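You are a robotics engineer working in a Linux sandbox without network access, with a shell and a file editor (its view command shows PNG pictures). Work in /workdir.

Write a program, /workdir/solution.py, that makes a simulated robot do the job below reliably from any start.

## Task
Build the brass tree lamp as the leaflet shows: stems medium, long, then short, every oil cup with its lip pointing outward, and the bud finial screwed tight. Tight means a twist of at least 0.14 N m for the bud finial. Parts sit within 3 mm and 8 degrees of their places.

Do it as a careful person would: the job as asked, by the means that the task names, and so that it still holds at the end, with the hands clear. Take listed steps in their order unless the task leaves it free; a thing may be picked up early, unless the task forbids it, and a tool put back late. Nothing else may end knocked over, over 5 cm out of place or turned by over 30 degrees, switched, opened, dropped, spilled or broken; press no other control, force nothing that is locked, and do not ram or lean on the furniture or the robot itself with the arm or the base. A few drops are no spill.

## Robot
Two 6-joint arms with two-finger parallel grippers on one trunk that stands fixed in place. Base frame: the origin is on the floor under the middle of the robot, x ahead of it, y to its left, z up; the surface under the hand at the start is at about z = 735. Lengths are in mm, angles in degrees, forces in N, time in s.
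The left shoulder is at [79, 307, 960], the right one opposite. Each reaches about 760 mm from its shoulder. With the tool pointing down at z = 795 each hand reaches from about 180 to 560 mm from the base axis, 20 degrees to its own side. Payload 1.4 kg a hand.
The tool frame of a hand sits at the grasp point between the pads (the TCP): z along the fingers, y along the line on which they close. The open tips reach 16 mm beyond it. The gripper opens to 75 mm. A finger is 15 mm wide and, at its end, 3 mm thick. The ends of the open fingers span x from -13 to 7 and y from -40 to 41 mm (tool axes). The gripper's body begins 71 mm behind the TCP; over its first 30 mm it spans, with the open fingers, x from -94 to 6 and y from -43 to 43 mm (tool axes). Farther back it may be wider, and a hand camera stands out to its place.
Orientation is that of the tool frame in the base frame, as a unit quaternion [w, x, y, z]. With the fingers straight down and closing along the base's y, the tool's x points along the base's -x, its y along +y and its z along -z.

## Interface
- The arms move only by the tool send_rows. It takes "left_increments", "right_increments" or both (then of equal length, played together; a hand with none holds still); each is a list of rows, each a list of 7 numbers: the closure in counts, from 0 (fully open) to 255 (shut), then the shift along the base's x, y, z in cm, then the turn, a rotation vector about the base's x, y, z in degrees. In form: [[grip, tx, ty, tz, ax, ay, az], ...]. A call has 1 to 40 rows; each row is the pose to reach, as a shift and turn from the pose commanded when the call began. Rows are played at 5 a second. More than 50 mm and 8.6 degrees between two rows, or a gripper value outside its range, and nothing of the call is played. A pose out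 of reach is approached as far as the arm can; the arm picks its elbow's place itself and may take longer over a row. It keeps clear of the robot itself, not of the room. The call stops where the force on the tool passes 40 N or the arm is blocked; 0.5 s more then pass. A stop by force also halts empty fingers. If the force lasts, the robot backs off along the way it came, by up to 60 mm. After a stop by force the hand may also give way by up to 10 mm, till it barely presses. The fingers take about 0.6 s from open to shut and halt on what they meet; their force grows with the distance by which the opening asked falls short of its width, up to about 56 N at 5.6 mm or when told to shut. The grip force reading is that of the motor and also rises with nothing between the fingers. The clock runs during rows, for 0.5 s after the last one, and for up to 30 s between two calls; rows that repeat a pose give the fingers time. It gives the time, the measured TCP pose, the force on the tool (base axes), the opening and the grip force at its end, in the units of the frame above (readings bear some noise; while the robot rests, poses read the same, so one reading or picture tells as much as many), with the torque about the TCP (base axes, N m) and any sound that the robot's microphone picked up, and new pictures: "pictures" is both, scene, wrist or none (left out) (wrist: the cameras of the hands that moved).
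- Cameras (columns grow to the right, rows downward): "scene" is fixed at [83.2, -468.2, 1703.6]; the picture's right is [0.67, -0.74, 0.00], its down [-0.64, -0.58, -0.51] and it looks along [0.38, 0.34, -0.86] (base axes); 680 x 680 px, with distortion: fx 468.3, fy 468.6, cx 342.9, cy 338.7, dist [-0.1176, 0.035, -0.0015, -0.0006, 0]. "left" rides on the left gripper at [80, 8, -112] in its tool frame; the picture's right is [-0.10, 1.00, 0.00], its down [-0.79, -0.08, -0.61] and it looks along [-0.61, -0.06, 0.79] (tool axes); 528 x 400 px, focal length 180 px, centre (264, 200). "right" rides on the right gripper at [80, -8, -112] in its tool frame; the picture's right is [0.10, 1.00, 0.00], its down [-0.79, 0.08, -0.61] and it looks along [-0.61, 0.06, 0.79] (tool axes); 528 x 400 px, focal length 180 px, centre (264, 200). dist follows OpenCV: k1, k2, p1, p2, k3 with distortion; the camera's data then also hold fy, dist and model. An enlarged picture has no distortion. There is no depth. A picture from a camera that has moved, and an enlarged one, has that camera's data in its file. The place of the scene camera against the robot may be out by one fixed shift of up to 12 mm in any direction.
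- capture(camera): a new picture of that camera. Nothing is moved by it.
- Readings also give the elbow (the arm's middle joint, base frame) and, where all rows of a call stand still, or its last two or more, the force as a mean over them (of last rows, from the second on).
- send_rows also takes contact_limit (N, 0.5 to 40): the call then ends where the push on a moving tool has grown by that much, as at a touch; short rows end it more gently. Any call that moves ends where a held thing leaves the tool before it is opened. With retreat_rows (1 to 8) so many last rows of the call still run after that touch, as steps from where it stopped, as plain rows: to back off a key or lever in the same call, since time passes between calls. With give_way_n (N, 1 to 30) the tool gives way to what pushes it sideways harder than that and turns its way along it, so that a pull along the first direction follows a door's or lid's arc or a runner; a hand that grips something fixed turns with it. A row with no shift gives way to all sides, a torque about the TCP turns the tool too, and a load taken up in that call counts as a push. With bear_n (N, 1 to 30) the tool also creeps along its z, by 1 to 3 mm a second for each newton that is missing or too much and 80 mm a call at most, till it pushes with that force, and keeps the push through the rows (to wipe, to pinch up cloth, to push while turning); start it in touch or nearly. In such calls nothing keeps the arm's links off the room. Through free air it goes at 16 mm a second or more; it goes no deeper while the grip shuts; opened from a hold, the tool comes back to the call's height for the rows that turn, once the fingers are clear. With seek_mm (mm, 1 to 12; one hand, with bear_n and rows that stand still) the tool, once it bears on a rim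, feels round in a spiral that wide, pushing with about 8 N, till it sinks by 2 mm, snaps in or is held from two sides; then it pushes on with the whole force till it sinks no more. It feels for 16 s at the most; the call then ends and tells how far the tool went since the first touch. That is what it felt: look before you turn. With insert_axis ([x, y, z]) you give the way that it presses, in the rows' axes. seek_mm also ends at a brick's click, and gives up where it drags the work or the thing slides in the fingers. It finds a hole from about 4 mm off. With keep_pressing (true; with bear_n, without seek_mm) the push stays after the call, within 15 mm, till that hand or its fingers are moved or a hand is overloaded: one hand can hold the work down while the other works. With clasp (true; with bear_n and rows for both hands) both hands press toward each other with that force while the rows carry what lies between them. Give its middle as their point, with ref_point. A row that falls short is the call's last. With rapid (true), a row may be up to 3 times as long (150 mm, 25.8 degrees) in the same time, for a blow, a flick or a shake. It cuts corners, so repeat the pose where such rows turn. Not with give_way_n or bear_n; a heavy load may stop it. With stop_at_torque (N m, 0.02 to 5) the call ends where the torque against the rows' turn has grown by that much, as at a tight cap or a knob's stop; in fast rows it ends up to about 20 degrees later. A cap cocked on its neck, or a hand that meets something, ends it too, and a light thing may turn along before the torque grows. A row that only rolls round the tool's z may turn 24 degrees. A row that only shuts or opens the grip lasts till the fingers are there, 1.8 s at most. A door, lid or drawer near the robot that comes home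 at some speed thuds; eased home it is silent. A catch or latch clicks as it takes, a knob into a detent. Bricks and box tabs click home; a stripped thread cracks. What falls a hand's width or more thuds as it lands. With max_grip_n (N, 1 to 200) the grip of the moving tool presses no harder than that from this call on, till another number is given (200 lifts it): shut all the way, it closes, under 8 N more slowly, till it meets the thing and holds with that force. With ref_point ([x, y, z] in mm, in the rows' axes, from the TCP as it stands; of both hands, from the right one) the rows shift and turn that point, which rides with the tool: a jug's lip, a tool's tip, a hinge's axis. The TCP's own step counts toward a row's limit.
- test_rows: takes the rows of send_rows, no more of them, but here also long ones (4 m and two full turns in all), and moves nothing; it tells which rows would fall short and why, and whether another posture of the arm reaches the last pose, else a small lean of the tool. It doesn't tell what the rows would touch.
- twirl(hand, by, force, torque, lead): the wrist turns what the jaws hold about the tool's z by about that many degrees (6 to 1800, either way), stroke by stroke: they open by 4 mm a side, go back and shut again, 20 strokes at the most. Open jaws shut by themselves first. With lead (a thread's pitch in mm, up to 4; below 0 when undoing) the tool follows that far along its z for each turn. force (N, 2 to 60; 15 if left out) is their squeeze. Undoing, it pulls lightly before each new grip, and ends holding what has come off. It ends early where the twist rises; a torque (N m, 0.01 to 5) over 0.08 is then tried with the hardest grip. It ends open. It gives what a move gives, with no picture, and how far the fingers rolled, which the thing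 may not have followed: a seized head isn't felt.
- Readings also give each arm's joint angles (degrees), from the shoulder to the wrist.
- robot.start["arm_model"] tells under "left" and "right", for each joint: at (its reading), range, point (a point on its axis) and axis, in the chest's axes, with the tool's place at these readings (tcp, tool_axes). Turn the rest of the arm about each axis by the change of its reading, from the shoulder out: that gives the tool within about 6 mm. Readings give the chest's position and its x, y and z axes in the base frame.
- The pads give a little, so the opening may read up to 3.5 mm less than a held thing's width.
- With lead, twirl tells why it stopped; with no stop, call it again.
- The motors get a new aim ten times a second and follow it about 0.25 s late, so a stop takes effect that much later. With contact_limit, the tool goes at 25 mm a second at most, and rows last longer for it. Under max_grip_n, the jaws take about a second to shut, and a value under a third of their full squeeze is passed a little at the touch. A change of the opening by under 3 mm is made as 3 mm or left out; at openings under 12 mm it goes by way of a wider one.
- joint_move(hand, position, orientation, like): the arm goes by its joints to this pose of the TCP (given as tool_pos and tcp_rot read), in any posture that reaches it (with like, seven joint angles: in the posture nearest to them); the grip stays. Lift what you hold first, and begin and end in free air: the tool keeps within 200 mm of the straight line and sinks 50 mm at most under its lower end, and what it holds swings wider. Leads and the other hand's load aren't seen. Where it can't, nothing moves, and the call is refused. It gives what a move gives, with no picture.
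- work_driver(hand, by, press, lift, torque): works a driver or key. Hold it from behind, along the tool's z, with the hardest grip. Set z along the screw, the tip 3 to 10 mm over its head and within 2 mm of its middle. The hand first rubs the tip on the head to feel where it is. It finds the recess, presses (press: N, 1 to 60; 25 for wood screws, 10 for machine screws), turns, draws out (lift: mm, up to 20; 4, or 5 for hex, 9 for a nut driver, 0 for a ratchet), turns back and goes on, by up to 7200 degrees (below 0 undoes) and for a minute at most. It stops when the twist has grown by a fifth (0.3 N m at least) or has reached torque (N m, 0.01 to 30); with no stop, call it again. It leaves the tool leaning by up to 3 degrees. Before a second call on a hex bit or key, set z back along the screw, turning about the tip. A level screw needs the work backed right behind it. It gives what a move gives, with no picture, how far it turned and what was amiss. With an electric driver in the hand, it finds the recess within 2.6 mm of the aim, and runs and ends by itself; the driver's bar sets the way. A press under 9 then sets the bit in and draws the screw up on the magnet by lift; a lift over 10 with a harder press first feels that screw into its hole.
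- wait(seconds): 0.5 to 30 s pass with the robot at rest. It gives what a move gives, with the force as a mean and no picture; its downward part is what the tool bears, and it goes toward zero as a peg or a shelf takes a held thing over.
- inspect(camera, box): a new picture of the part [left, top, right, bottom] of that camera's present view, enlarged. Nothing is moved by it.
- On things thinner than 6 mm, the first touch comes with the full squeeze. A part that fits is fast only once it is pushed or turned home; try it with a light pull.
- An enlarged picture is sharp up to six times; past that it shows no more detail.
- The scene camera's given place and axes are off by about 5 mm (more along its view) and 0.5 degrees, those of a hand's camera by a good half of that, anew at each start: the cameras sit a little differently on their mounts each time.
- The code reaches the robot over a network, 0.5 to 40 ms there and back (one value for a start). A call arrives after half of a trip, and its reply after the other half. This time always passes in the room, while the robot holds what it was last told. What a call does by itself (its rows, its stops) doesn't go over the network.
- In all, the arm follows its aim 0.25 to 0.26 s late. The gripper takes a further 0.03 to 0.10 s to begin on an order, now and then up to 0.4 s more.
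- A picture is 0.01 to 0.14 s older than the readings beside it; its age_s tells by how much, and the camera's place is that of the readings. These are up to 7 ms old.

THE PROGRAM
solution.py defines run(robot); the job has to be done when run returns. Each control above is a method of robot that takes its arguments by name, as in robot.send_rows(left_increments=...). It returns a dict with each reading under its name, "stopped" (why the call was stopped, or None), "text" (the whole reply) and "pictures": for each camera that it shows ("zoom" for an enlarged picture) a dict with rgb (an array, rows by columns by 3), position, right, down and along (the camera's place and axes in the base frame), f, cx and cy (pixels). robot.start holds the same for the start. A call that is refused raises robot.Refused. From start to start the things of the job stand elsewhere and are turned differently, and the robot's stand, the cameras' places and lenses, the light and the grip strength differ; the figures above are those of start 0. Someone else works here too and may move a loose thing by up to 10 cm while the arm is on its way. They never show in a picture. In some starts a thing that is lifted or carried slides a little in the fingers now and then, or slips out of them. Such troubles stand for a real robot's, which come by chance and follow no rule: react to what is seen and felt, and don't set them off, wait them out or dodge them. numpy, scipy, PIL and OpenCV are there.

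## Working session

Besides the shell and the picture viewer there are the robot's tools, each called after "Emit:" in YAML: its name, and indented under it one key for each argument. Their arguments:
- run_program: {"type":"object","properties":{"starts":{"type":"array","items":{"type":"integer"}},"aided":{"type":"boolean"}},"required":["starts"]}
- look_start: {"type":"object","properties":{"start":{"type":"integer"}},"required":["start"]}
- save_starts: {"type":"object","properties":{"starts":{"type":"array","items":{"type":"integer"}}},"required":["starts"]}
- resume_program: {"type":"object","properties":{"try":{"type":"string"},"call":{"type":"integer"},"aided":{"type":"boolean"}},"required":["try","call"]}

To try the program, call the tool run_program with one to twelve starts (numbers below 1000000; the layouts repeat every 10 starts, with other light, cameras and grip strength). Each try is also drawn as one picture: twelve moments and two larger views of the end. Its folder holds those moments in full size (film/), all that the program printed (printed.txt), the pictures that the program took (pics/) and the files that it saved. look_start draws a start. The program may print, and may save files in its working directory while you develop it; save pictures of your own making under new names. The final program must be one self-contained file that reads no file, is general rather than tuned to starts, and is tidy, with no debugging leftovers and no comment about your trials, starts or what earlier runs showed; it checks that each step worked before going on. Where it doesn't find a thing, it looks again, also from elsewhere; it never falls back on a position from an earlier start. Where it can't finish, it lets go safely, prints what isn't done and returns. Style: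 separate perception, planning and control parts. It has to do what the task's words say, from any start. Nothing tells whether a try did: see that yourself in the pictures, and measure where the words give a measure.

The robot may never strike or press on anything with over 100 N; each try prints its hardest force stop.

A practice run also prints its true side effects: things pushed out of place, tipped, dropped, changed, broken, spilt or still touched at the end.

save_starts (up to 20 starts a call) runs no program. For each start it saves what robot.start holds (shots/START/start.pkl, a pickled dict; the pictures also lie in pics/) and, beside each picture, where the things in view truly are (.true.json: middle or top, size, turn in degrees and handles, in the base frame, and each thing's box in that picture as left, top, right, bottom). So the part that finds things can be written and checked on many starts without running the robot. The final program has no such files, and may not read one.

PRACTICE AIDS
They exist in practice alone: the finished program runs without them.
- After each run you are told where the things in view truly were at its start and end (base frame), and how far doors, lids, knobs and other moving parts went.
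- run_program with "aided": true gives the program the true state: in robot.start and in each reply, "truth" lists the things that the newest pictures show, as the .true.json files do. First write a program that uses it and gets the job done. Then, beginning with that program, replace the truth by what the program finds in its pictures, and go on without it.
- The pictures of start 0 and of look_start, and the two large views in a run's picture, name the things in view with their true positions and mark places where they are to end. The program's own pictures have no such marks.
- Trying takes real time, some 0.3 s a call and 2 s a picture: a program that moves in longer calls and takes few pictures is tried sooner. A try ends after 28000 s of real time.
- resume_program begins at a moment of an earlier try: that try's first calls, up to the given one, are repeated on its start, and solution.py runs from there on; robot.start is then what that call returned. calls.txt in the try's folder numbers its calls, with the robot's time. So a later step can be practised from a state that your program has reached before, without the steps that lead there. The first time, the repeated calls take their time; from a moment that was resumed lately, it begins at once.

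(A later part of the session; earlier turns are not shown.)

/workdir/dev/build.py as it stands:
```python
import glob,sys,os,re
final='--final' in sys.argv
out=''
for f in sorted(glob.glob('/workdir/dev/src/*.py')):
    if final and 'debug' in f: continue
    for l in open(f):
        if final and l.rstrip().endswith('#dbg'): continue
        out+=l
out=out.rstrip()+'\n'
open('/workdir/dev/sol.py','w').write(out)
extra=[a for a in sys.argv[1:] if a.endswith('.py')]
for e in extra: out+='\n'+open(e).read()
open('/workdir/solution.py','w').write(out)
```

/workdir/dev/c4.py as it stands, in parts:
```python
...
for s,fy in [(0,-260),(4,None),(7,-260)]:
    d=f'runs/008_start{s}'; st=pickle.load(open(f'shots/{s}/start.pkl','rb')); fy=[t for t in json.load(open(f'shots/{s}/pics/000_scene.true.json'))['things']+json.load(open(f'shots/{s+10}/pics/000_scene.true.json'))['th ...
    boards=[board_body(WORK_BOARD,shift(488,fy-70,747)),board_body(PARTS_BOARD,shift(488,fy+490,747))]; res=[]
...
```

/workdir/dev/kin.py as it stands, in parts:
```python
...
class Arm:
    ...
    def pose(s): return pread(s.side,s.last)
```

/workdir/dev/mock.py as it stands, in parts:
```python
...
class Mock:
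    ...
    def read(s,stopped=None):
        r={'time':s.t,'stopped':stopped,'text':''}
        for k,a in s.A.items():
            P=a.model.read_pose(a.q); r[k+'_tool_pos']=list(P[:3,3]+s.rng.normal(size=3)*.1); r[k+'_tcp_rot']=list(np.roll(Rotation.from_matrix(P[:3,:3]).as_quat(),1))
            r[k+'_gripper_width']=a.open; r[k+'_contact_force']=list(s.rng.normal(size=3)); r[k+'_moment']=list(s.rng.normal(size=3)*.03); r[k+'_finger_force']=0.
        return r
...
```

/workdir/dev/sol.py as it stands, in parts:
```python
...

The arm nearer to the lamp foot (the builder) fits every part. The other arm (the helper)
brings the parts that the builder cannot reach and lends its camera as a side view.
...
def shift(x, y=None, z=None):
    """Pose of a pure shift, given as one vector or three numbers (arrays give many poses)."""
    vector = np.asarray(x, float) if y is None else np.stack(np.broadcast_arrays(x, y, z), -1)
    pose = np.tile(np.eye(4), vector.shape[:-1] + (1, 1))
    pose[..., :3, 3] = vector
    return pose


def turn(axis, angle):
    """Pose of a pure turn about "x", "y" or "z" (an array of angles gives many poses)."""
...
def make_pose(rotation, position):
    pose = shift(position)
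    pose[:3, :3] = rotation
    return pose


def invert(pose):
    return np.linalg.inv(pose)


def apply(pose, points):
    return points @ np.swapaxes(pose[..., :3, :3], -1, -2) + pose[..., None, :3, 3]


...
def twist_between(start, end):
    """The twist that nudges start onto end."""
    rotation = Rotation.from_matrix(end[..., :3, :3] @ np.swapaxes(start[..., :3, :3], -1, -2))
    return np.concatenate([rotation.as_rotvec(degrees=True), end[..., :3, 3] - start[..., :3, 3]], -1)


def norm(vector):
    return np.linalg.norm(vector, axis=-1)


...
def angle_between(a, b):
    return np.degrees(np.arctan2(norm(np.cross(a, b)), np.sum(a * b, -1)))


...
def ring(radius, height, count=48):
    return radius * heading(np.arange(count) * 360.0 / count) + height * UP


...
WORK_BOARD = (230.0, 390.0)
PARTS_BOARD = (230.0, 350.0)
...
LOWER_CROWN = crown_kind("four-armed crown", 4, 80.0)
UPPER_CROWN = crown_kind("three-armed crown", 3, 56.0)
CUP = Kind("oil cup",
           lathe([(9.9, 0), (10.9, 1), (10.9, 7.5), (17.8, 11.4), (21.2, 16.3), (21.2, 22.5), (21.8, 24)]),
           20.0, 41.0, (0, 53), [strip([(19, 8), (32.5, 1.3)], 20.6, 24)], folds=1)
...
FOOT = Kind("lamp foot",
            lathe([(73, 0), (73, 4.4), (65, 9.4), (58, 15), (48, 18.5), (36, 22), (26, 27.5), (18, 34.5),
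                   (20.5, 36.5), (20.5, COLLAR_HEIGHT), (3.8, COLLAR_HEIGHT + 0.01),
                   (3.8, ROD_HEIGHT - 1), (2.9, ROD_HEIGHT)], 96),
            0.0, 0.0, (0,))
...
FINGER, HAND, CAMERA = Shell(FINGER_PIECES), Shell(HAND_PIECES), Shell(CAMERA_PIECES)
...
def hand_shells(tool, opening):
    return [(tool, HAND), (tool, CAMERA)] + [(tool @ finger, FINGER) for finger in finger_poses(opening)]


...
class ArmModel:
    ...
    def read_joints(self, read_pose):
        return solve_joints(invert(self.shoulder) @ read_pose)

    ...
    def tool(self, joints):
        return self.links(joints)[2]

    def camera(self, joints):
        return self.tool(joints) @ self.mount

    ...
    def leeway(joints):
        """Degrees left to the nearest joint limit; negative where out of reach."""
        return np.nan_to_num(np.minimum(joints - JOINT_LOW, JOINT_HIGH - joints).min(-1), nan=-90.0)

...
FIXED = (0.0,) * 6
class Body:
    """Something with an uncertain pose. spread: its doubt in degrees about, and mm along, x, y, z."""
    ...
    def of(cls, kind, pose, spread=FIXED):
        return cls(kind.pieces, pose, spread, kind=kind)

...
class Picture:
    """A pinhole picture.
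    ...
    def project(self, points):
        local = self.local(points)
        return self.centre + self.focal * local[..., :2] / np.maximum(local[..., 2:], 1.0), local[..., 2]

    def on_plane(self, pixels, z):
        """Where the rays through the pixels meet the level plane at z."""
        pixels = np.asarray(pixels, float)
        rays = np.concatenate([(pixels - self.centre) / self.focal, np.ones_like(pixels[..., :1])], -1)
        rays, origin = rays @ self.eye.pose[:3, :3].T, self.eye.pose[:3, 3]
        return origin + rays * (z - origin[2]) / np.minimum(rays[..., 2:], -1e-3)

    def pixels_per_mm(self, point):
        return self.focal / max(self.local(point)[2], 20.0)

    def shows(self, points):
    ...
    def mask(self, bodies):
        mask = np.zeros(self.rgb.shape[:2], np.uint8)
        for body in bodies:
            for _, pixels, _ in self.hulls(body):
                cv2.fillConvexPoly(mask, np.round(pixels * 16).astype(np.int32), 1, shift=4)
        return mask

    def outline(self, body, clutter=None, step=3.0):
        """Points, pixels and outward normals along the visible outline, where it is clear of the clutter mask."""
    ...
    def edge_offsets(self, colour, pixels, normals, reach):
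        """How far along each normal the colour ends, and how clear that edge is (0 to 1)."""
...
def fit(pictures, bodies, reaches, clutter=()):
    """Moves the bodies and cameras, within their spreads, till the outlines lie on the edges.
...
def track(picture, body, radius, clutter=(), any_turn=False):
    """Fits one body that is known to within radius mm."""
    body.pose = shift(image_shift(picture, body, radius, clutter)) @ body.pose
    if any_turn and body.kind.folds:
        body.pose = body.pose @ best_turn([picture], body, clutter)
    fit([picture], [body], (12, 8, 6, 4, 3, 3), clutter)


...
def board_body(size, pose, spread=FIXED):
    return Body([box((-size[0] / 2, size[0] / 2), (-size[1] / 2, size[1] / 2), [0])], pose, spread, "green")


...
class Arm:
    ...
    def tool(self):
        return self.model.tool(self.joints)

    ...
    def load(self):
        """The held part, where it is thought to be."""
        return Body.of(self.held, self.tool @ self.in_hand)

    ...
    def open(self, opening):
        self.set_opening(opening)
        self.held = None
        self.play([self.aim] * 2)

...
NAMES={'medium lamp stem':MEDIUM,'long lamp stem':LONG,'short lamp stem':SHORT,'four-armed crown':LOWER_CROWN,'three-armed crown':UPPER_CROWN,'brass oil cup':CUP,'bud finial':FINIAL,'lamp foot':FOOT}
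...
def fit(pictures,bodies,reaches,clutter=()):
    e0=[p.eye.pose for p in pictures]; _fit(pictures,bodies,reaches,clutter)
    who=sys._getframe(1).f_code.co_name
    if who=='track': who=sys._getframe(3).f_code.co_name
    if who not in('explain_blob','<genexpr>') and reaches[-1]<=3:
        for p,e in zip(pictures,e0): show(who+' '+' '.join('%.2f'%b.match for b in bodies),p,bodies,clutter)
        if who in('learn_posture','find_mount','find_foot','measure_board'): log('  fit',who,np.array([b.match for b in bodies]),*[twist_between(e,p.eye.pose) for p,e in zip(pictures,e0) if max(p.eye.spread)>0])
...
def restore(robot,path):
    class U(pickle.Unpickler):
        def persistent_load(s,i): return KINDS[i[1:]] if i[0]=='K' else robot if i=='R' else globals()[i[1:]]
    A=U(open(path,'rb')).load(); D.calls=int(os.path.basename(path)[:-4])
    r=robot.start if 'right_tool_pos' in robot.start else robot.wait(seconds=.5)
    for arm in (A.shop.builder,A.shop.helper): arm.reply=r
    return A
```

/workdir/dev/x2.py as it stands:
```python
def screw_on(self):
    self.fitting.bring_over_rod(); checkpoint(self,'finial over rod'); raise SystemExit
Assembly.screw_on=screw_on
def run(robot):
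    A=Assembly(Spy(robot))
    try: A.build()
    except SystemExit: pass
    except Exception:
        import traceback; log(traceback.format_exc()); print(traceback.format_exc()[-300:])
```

```bash
cd /workdir; cat > dev/ld.py <<'EOF'
import sys,io,contextlib,glob,os
sys.path.insert(0,'/workdir/dev')
src=open('/workdir/dev/sol.py').read(); exec(compile(src,'sol.py','exec'))
import json
def cam_pose(c): return make_pose(Rotation.from_matrix(np.array([c['right'],c['down'],c['along']]).T).as_matrix(),c['position'])
class FakeRobot:
    start={'right_tool_pos':0}
def state(run,n=None):
    f=sorted(glob.glob(run+'/ck/*.pkl'),key=lambda f:int(os.path.basename(f)[:-4]))[0] if n is None else f'{run}/ck/{n}.pkl'
    return restore(FakeRobot(),f)
def calls(run):
    out={}; f=open(run+'/calls.pkl','rb')
    try:
        while 1: c=pickle.load(f); out[c[0]]=c[1:]
    except EOFError: return out
def pic(A,f,side=None,opening=75.,spread=FIXED):
    c=json.load(open(f[:-4]+'.json')); P=cam_pose(c)
    arm=A.shop.builder if (side or ('left' if 'left' in f else 'right'))=='right' else A.shop.helper
    q=arm.model.read_joints(P@invert(arm.read_mount))
    p=Picture(cv2.imread(f)[...,::-1].copy(),c['f'],(c['cx']-.5,c['cy']-.5),Body([],arm.model.camera(q),spread),[i for i in hand_shells(arm.model.tool(q),opening) if i[1] is not CAMERA],A.scene.ledges); p.joints=q; p.arm=arm
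    return p
EOF
cat > dev/b1.py <<'EOF'
from ld import *
run=sys.argv[1]; A=state(run); F=sorted(glob.glob(run+'/pics/*.png'))
for a,b in zip(F,F[1:]):
    if 'zoom' in b and ('left' in a or 'right' in a) and not a.split('/')[-1].startswith('000'):
        side='left' if 'left' in a else 'right'; w=pic(A,a,side,spread=(.6,)*3+(4,)*3); z=pic(A,b,side)
        if norm(w.joints-z.joints)>.1: continue
        fit([w],A.scene.boards,(4,3,2,2),A.scene.loose+A.scene.lamp); z.eye=w.eye; k=z.focal/w.focal
        for bd in A.scene.boards:
            pts,uv,n=z.outline(bd,z.mask(A.scene.loose+A.scene.lamp))
            if len(pts)<30: continue
            oz,cz=z.edge_offsets('green',uv,n,6); ow,cw=w.edge_offsets('green',w.project(pts)[0],n,3); m=(cz>.5)&(cw>.5)&(np.abs(oz/k-ow)<1.5)
            l=apply(invert(bd.pose),pts)/np.r_[bd.pieces[0].max(0)[:2],1]; out=[]
            for nm,s in (('near',l[:,0]<-.999),('far',l[:,0]>.999),('R',l[:,1]<-.999),('L',l[:,1]>.999)):
                if (m&s).sum()>12: out.append('%s w%.2f w-z %.2f'%(nm,np.median(ow[m&s]),np.median((ow-oz/k)[m&s])))
            if out: print(a.split('/')[-1],'k%.1f'%k,'work' if bd is A.scene.work_board else 'parts',' | '.join(out))
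EOF
python3 dev/build.py dev/x2.py; python3 dev/b1.py runs/011_start0 2>&1 | tail -40
```

```text
024_right.png k2.2 work far w-0.15 w-z -0.30 | L w0.23 w-z -0.15
055_left.png k2.1 parts near w-0.43 w-z 0.23 | R w0.65 w-z -0.02 | L w-0.02 w-z -0.15
059_right.png k2.0 work near w-0.23 w-z 0.01 | far w-0.21 w-z -0.11 | R w0.01 w-z 0.00 | L w0.19 w-z -0.06
062_right.png k2.0 work near w-0.16 w-z 1.02 | far w0.12 w-z -0.08 | R w-0.18 w-z -0.17
065_right.png k2.1 work far w0.01 w-z -0.78 | R w-0.05 w-z -0.19
072_right.png k2.0 work far w0.03 w-z -0.02 | L w0.09 w-z 0.11
156_right.png k1.7 parts near w0.07 w-z -0.51 | far w-0.08 w-z 0.29
190_left.png k3.9 parts near w-0.13 w-z -0.43
268_right.png k4.0 parts R w-0.45 w-z -0.03
273_left.png k2.1 work near w-0.00 w-z -0.12 | far w-0.05 w-z -0.11 | L w-0.00 w-z 0.07
276_left.png k2.1 work far w0.33 w-z -0.61 | L w0.34 w-z 0.76
276_left.png k2.1 parts near w-1.60 w-z 0.70 | far w-0.05 w-z -0.53 | R w1.58 w-z 0.28
280_right.png k4.0 parts R w-0.47 w-z 0.27
288_left.png k2.1 work near w0.01 w-z -0.10 | far w0.02 w-z -0.02 | L w0.06 w-z 0.17
303_left.png k2.1 work near w0.04 w-z 0.05 | far w0.12 w-z 0.07 | L w0.04 w-z 0.15
318_left.png k2.1 work near w0.01 w-z -0.05 | far w0.01 w-z -0.06 | L w-0.06 w-z 0.18
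326_right.png k4.0 parts R w-0.46 w-z -0.20
336_left.png k2.1 work far w0.36 w-z 0.06 | L w0.29 w-z 0.06
336_left.png k2.1 parts near w-1.27 w-z 0.10 | far w0.01 w-z -0.14 | R w1.68 w-z 0.60
341_right.png k4.0 parts R w-0.44 w-z -0.25
344_right.png k2.1 work far w0.04 w-z -0.10 | L w0.26 w-z -0.07
344_right.png k2.1 parts near w-0.18 w-z 0.26 | far w0.30 w-z -0.32 | R w0.25 w-z 0.55
347_right.png k2.1 parts near w0.32 w-z 0.50 | far w0.14 w-z -0.07 | R w-0.45 w-z -0.28
```

```bash
cd /workdir; cat > dev/b2.py <<'EOF'
from ld import *
run=sys.argv[1]; A=state(run); F=sorted(glob.glob(run+'/pics/*.png')); C=calls(run)
T={}
for s in (int(run.split('start')[1])%10,int(run.split('start')[1])%10+10):
    for t in json.load(open(f'shots/{s}/pics/000_scene.true.json'))['things']: T[(t['name'],tuple(t.get('centre',[0])))]=t
def true_bodies(T):
    B=[]
    for t in T:
        k=NAMES.get(t['name'])
        if k is None or t['tilt']>1: continue
        R=turn('z',t['yaw']+(90 if k is UPPER_CROWN else 0)); off={CUP:5.8,UPPER_CROWN:14}.get(k,0)
        if k is LOWER_CROWN: R=turn('z',t['yaw']+45)
        c=np.array(t['centre'],float); z=747 if k is FOOT or c[2]-k.height/2>741 else 735
        B.append(Body.of(k,shift(c[0],c[1],z)@R@shift(-off,0,0),(0.01,0.01,3,.4,.4,.1)))
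    return B
fy=[t for t in T.values() if t['name']=='lamp foot'][0]['centre'][1]
W=board_body(WORK_BOARD,shift(488,fy-70,747)); Pb=board_body(PARTS_BOARD,shift(488,fy+490,747))
G=W.pose@invert(A.scene.work_board.pose); print('frame',twist_between(W.pose,A.scene.work_board.pose),'parts board',twist_between(Pb.pose,G@A.scene.parts_board.pose))
side=None
for f in F[3:]:
    n=int(os.path.basename(f)[:3])
    if 'left' in f or 'right' in f: side='left' if 'left' in f else 'right'; continue
    if n>75 or side is None or 'scene' in f: continue
    z=pic(A,f,side,spread=(1,1,1,8,8,8)); z.eye.pose=e0=G@z.eye.pose; B=true_bodies(T.values())
    B=[b for b in B if z.shows(b.points).mean()>.5]
    if not B: continue
    fit([z],B,(14,10,8,5,3,3)); out=[]
    for bd in (W,Pb):
        pts,uv,nn=z.outline(bd,z.mask(B))
        if len(pts)<30: continue
        o,c=z.edge_offsets('green',uv,nn,8); mm=z.on_plane(uv+o[:,None]*nn,747)-pts; l=apply(invert(bd.pose),pts)/np.r_[bd.pieces[0].max(0)[:2],1]
        for nm,s,ax in (('near',l[:,0]<-.999,0),('far',l[:,0]>.999,0),('R',l[:,1]<-.999,1),('L',l[:,1]>.999,1)):
            s=s&(c>.5)
            if s.sum()>12: out.append('%s %.1f'%(nm,np.median(mm[s,ax]*np.sign(l[s,ax]))))
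    print(os.path.basename(f),side,np.array([b.match for b in B]),'eye',twist_between(e0,z.eye.pose),'sd z %.1f'%np.sqrt(z.eye.covariance[5,5]),out)
EOF
python3 dev/b2.py runs/011_start0 2>&1 | tail -20;  python3 dev/b2.py runs/011_start7 2>&1 | tail -20
```

```text
frame [-0.   -0.   -0.89 -0.3  -2.42 -0.  ] parts board [-0.    0.   -0.92  0.61  2.81  0.  ]
025_zoom.png right [0.87 0.9  0.95] eye [-0.07  0.04  0.13 -0.17 -2.26 -0.73] sd z 1.3 ['far -3.2', 'L -1.4', 'R 2.8']
049_zoom.png left [0.93 0.8  0.92 0.94 0.86] eye [-0.28 -0.97  0.25 -5.65 -1.5  -5.93] sd z 0.9 ['far 3.2', 'L -0.6', 'near -0.3', 'far -1.1', 'R -0.9']
053_zoom.png left [0.93 0.94 0.9  0.81 0.9  0.92 0.87] eye [-0.95 -0.2   0.16 -2.22 -0.22 -4.2 ] sd z 0.8 ['near 0.2', 'far -1.9', 'L -2.4']
056_zoom.png left [0.82 0.81 0.92 0.82] eye [ 0.23 -0.55  0.26 -3.36 -5.54 -5.15] sd z 1.8 ['near 1.6', 'R -3.0', 'L -1.0']
060_zoom.png right [0.89 0.97] eye [ 0.11 -1.27  0.33 -7.75 -2.12 -5.98] sd z 2.0 ['near 1.1', 'far -0.4', 'R -1.0', 'L -0.7']
063_zoom.png right [0.87 0.86 0.94] eye [ 0.11 -0.96  0.12 -4.25 -2.35 -5.88] sd z 1.2 ['near -0.0', 'far -1.4', 'R -0.2']
066_zoom.png right [0.89 0.9 ] eye [-0.08  0.41 -0.07  0.99  0.91  0.15] sd z 2.8 ['far -1.4', 'R 0.1']
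070_zoom.png right [0.89 0.92 0.95] eye [ 0.19  0.18  0.2   0.54 -2.48 -2.29] sd z 0.4 ['far -1.3', 'R -1.7']
073_zoom.png right [0.88 0.98] eye [-0.08 -0.06 -0.04 -1.65 -1.58 -2.53] sd z 0.3 ['far -1.0', 'L -1.3']
frame [-0.   -0.   -0.08 -0.36 -2.01 -0.  ] parts board [ 0.    0.   -0.3   0.79  2.34  0.  ]
025_zoom.png right [0.93 0.96] eye [-0.46  0.3   0.47  1.11  0.91  0.57] sd z 1.2 ['near 1.4', 'far -3.1', 'L -1.6', 'far -7.3', 'R 3.0']
048_zoom.png left [0.93 0.76 0.85 0.94 0.86] eye [-0.51 -0.64 -0.15 -4.57  1.65 -5.08] sd z 0.9 ['far 2.0', 'L -1.6', 'near -0.2', 'far -1.0', 'R -0.9']
052_zoom.png left [0.93 0.92 0.91 0.88 0.93 0.9 ] eye [-0.8  -0.07  0.26 -0.74  0.68 -3.63] sd z 1.1 ['near 0.4', 'far -1.5', 'L -2.4']
055_zoom.png left [0.78 0.82] eye [-0.23 -0.37  0.49 -0.32 -1.69 -5.18] sd z 3.5 ['near -0.3', 'R -2.7', 'L -1.4']
059_zoom.png right [0.9  0.97 0.97] eye [-0.27 -0.59  0.27 -3.91  1.38 -2.66] sd z 1.3 ['near 0.8', 'far -1.2', 'R -0.7', 'L -0.6']
062_zoom.png right [0.86 0.89 0.92] eye [-0.27 -0.33 -0.16 -1.74  2.91 -1.05] sd z 1.4 ['near 0.0', 'far -1.6', 'R -0.1']
065_zoom.png right [0.9  0.96] eye [ 0.07  0.49 -0.09  1.06  1.25 -0.4 ] sd z 1.0 ['far -1.5', 'R -0.8']
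069_zoom.png right [0.91 0.95] eye [-0.02  0.26 -0.02  0.51  1.58 -0.95] sd z 1.7 ['far -0.3', 'R -1.3']
072_zoom.png right [0.86 0.97] eye [-0.33  0.01 -0.15  0.07  0.45 -2.65] sd z 0.3 ['far -1.0', 'L -0.8']
```

```bash
cd /workdir; grep -v "fit learn" runs/011_start7/log.txt | cut -c1-150 | grep -vE "CKPT|TEXT|sight" | sed -n '19,75p'
```

```text
[61 95s c35]   found bud finial [ 617.09 -360.93  749.78] tilt 125 yaw 172 match 0.84
[61 95s c35] MOVE medium stem(643,-252 t77) r c25 a=111 wp=42 az=16 -> (291,-587 t77)
[64 104s c35] look medium stem 0.93 [ 0.13 -1.72  0.01 -1.32  1.39 -2.11]
[66 106s c35] look medium stem 0.85 [-0.14 -0.03  0.52 -2.75 -0.09  0.72]
[69 111s c35] gripped medium stem width 37.0 of 37.2 [-0.28 -0.22  0.12  0.85 -0.25  0.2 ]
[71 113s c35] in hand medium stem 0.85 [-0.66  0.77 -1.5   0.38 -0.69 -2.47] width 36.4
[76 120s c35] in hand medium stem 0.91 [-0.03  0.07 -0.07 -0.09 -0.01  0.07] width 36.4
[78 124s c35] STOPPED stopped in row 4 (right hand): the force on the tool changed by as much as was asked; the commanded pose now lies on the row's l
[78 124s c35] down F [-0.7  1.3  2. ] M [-0.01  0.03 -0.01] lag [-0.33 -0.15  0.08  1.65 -1.07  0.03]
[82 128s c36] look medium stem 0.88 [-0.82 -1.66 -3.36 -0.84 -5.52  0.22]
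[82 128s c36] MOVE medium stem(302,-610 t75) r c4 a=66 wp=9 az=-55 -> goal
[85 131s c36] look medium stem 0.94 [-0.37 -0.34 -0.24 -1.22  1.72 -0.83]
[87 132s c36] look medium stem 0.92 [-0.64 -0.45 -0.01 -0.1  -0.1  -0.53]
[90 137s c36] gripped medium stem width 37.7 of 37.2 [ 0.07 -0.04 -0.14  0.63 -0.84 -0.63]
[92 139s c36] in hand medium stem 0.83 [-0.05 -1.39  0.1  -1.16  0.24 -1.26] width 37.7
[94 143s c36] in hand medium stem 0.88 [-0.07  1.9   0.15  1.44 -0.12 -1.52] width 37.7
[97 148s c36] line up [ 0.27 -4.51 -0.02  6.32  0.37 -5.66] base [ 0.26  0.02 -0.05 -1.17  1.04  0.98]
[100 149s c36] line up [ 0.31  0.59  0.   -0.37  1.17  0.2 ] base [ 0.36 -0.04 -0.02 -0.5   1.34  0.54]
[103 151s c36] line up [ 0.12  0.04  0.   -0.38  0.76 -0.48] base [ 0.22  0.04 -0.04 -1.63  1.42  1.22]
[105 154s c36] entered F [ 0.1 -0.3 -1.3] M [-0.03  0.05 -0.01] lag [-0.43  1.63  0.02 -3.72 -1.99 -7.89]
[108 159s c37] seated F [-4.6 -1.6  2.6] M [-0.03  0.11  0.06] lag [-0.3   1.38 -0.17 -4.21 -1.64 -4.91]
[113 162s c37] CHECK medium stem 0.87 0.78 [ 0.36 -1.33 -0.52  7.29  0.55  0.14]
[113 162s c37] behind three-armed crown 2.9224520165095376 2.9224520165095376
[113 162s c37] behind long stem 0.8173096971851072 0.8173096971851072
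[113 162s c37] behind short stem 2.4314726027998046 2.4314726027998046
[113 162s c37] behind bud finial 3.0973408463337897 7.552639983346045
[113 162s c37] MOVE bud finial(617,-361 t125) r c20 a=148 wp=23 az=4 -> (287,-617 t125)
[116 170s c37] look bud finial 0.78 [-0.42  4.63 -0.39 -2.43 -0.32  4.72]
[118 172s c38] look bud finial 0.92 [ 0.34 -0.2   0.41 -2.49  0.82  2.45]
[121 177s c38] gripped bud finial width 25.8 of 27.0 [ 0.26 -0.23 -0.1   0.64 -0.67  1.98]
[123 179s c38] in hand bud finial 0.88 [ 0.75 -1.96  0.46  1.63 -0.19  0.16] width 25.8
[128 186s c38] in hand bud finial 0.89 [-0.48 -0.12 -0.33  0.69  0.01 -0.81] width 25.8
[130 188s c38] down F [-1.9  1.5  3.3] M [0.03 0.   0.  ] lag [ 0.21  0.18 -0.1  -0.51 -0.84  2.78]
[134 192s c38] look bud finial 0.35 [-2.35  3.9   0.86  4.48 -4.5  -2.34]
[134 192s c38] SETBACK the bud finial is not where it was
[140 198s c38]   found bud finial [ 301.86 -612.    747.94] tilt 91 yaw 140 match 0.80
[140 198s c39] behind three-armed crown 2.922408688573209 2.922408688573209
[140 198s c39] behind long stem 0.817303040297755 0.817303040297755
[140 198s c39] behind short stem 2.435163072453624 2.435163072453624
[140 198s c39] behind bud finial 4.917598233355906 4.917598233355906
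[140 198s c39] MOVE four-armed crown(520,140 t0) r c10 a=57 wp=57 az=85 -> goal
[145 213s c39] look four-armed crown 0.97 [ 0.33  0.02  0.2   0.73 -2.65  0.36]
[147 215s c39] look four-armed crown 0.96 [ 0.04 -0.   -0.04  0.06 -2.69  0.58]
[150 220s c39] gripped four-armed crown width 26.0 of 27.0 [-0.13  0.19  0.23 -0.34 -0.77 -0.45]
[152 222s c39] in hand four-armed crown 0.86 [ 2.54 -0.42  1.57 -1.29  0.04 -1.53] width 25.8
[154 227s c40] in hand four-armed crown 0.87 [ 0.11 -0.22  0.03 -0.39  0.18  0.29] width 25.8
[157 232s c40] line up [  2.29  -1.29  -0.71   6.06  -4.27 -16.66] base [ 0.1  -0.02  0.17  0.63  0.59  1.37]
[160 233s c40] line up [ 0.16 -0.01 -0.03 -0.31 -0.47 -0.18] base [ 0.18  0.    0.01  0.43 -0.15  1.22]
[162 237s c40] entered F [ 0.9  0.3 -2.6] M [-0.01  0.07  0.01] lag [-1.45  1.2   0.36 -4.01  3.13 -0.92]
[165 242s c40] STOPPED stopped in row 4 (right hand): the force on the tool changed by as much as was asked; the commanded pose now lies on the row's 
[165 242s c40] seated F [-0.3  0.8 -0.6] M [-0.01 -0.03 -0.01] lag [-1.61  1.4   0.66 -6.51  2.69 -0.05]
[170 244s c40] CHECK four-armed crown 0.88 0.86 [-0.05 -0.08 -1.72  0.63  0.14 -0.42]
[170 244s c42] MOVE oil cup(572,259 t0) l c12 a=32 wp=32 az=1 -> (280,-16 t0)
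[173 250s c42] look oil cup 0.63 [ -0.75  -0.19 154.32  -1.97   0.02   3.45]
[173 250s c42] SETBACK the oil cup needs another grasp
[173 250s c43] MOVE oil cup(570,259 t0) l c13 a=32 wp=32 az=-25 -> (376,-64 t0)
[176 253s c43] look oil cup 0.60 [-0.38 -0.07 13.63 -0.11  1.62  1.37]
```

```bash
cd /workdir; cat > dev/w1.py <<'EOF'
from ld import *
# collect cup close-ups with fitted poses by replaying look_at from logs is hard; refit from truth instead
sets=[]
def cupT(x,y,z,yaw): return shift(x,y,z)@turn('z',yaw)@shift(-5.8,0,0)
for run,cups,rng in (('runs/011_start0',[(390,212,747,175),(563,272,747,-30),(482,-1,735,-18),(391,344,747,2),(487,366,747,100),(561,360,747,110),(486,275,747,-110),(542,-200,835,45)],(175,420)),('runs/011_start7',[(563,259,747,180),(486,275,747,-110),(561,360,747,110),(487,366,747,100)],(185,300))):
    A=state(run); F=sorted(glob.glob(run+'/pics/*_zoom.png')); G=shift(488,-330,747)@invert(A.scene.work_board.pose)
    for f in F:
        if not rng[0]<int(os.path.basename(f)[:3])<rng[1]: continue
        best=None
        for side in('left','right'):
            z=pic(A,f,side,opening=56)
            if not np.isfinite(z.joints).all() or z.arm.model.leeway(z.joints)<0: continue
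            z.eye.pose=G@z.eye.pose
            for c in cups:
                b=Body.of(CUP,cupT(*c),(.3,.3,.5,8,8,3))
                if z.shows(b.points).mean()<.9 or z.pixels_per_mm(b.middle)<2.2: continue
                track(z,b,12)
                if b.match>.55 and(best is None or b.match>best[1].match): best=(z,b,f)
        if best: sets.append(best)
print(len(sets)); pickle.dump([(z.rgb,z.focal,z.centre,z.eye.pose,b.pose,f) for z,b,f in sets],open('/tmp/cups.pkl','wb'))
EOF
python3 dev/w1.py; cat > dev/w2.py <<'EOF'
from ld import *
S=pickle.load(open('/tmp/cups.pkl','rb')); ims=[]; seen=[]
W=np.array(eval(sys.argv[1]),float)
for rgb,f,c,e,P,n in S:
    d=apply(invert(P),e[None,:3,3])[0]; d/=norm(d)
    if any(angle_between(d,o)<14 for o in seen): continue
    seen.append(d); p=Picture(rgb,f,c,Body([],e)); b=Body.of(CUP,P); u=p.project(b.middle)[0]; k=5.5/p.pixels_per_mm(b.middle)
    M=np.c_[np.eye(2)*k,200-u*k]; im=cv2.warpAffine(rgb,M,(400,400),flags=cv2.INTER_CUBIC); q=Picture(im,f*k,c*k+M[:,2],p.eye)
    for pts,col in ((W,(255,0,0)),(ring(21.8,24,24),(255,0,255)),(ring(18.5,24,24),(0,255,255)),(CUP.pieces[-1],(0,255,0))):
        for x in q.project(apply(P,pts))[0]: cv2.circle(im,tuple(np.round(x).astype(int)),2,col,-1)
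    ims.append(im)
ims=(ims+[ims[0]*0]*8)[:8]; cv2.imwrite('view/a.png',np.vstack([np.hstack(ims[:4]),np.hstack(ims[4:])])[...,::-1])
EOF
python3 dev/w2.py "[(0,0,14),(10,0,19),(19,0,25),(34,0,25.5)]"
```

```text
Traceback (most recent call last):
  File "/workdir/dev/w1.py", line 17, in <module>
    track(z,b,12)
    ~~~~~^^^^^^^^
  File "sol.py", line 639, in track
  File "sol.py", line 1958, in fit
ValueError: call stack is not deep enough
Traceback (most recent call last):
  File "/workdir/dev/w2.py", line 2, in <module>
    S=pickle.load(open('/tmp/cups.pkl','rb')); ims=[]; seen=[]
                  ~~~~^^^^^^^^^^^^^^^^^^^^^^
FileNotFoundError: [Errno 2] No such file or directory: '/tmp/cups.pkl'
```

View /workdir/view/a.png

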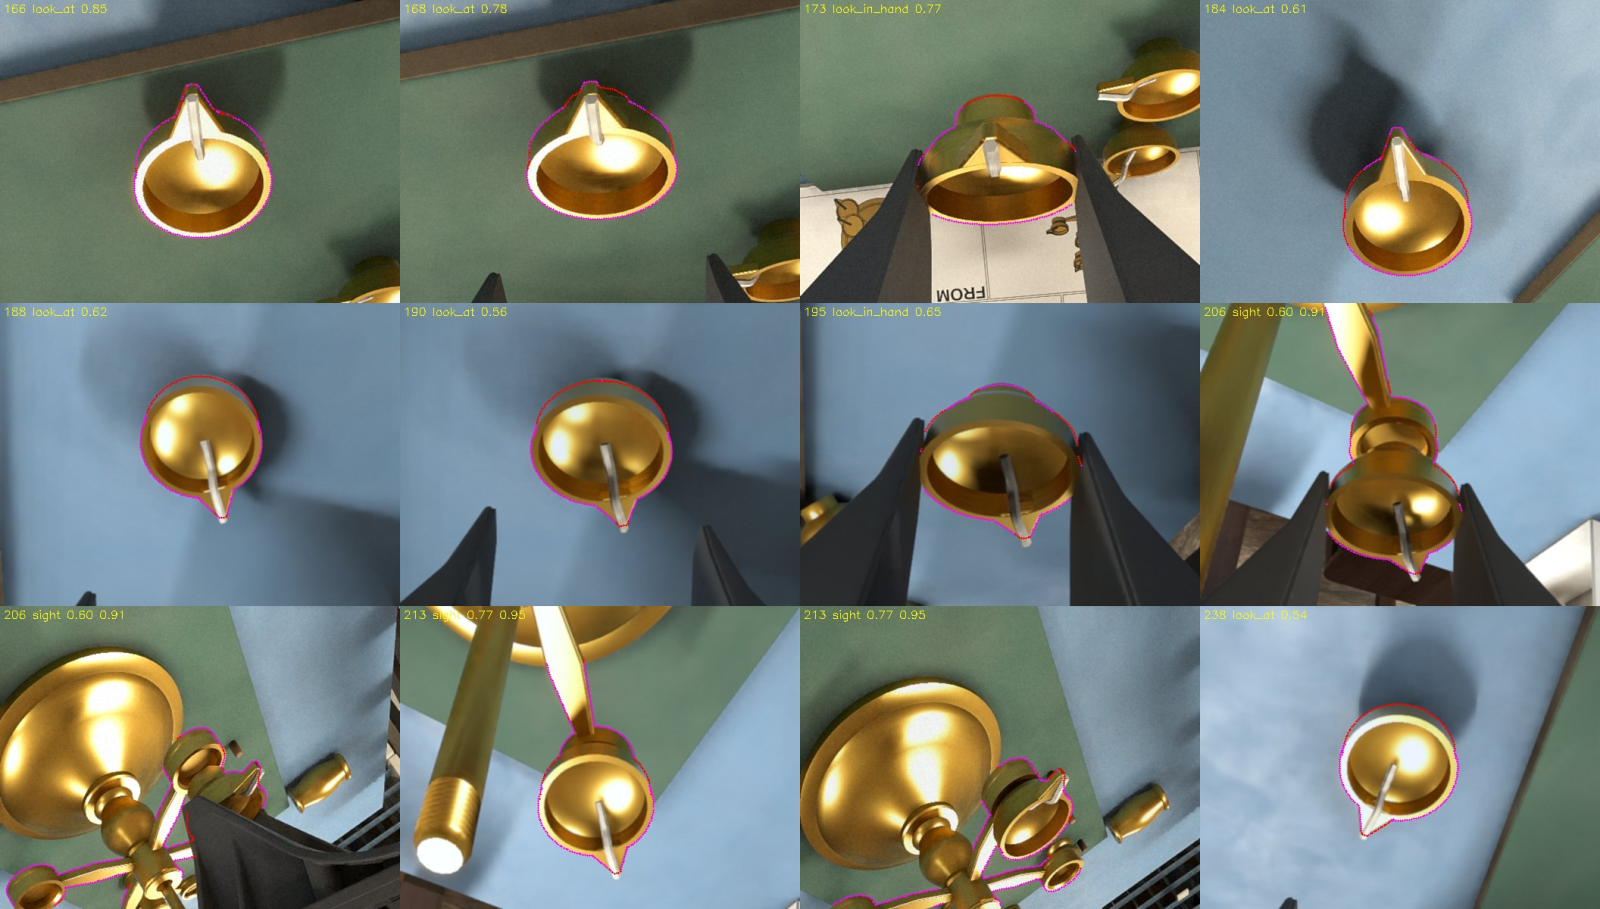

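```bash
cd /workdir; ls; ls dev dev/src; wc -l dev/src/*.py
```

```text
dev
pics
runs
shots
solution.py
start0
view
dev:
__pycache__
b1.py
b2.py
build.py
c1.pkl
c1.py
c2.py
c3.py
c4.pkl
c4.py
c5.py
c6.py
cups0.pkl
cups4.pkl
cups7.pkl
f1.py
f2.py
kin.py
ld.py
m.py
mock.py
p1.py
p2.py
p3.py
p4.py
per.py
s1.py
s2.py
sol.py
src
t1.py
t2.py
t3.py
t4.py
v1.py
v2.py
v3.py
w1.py
w2.py
x1.py
x2.py

dev/src:
a_geometry.py
b_models.py
c_vision.py
d_planning.py
e_control.py
f_job.py
g_build.py
y_debug.py
   185 dev/src/a_geometry.py
   199 dev/src/b_models.py
   433 dev/src/c_vision.py
   405 dev/src/d_planning.py
   136 dev/src/e_control.py
   233 dev/src/f_job.py
   329 dev/src/g_build.py
    82 dev/src/y_debug.py
  2002 total
```

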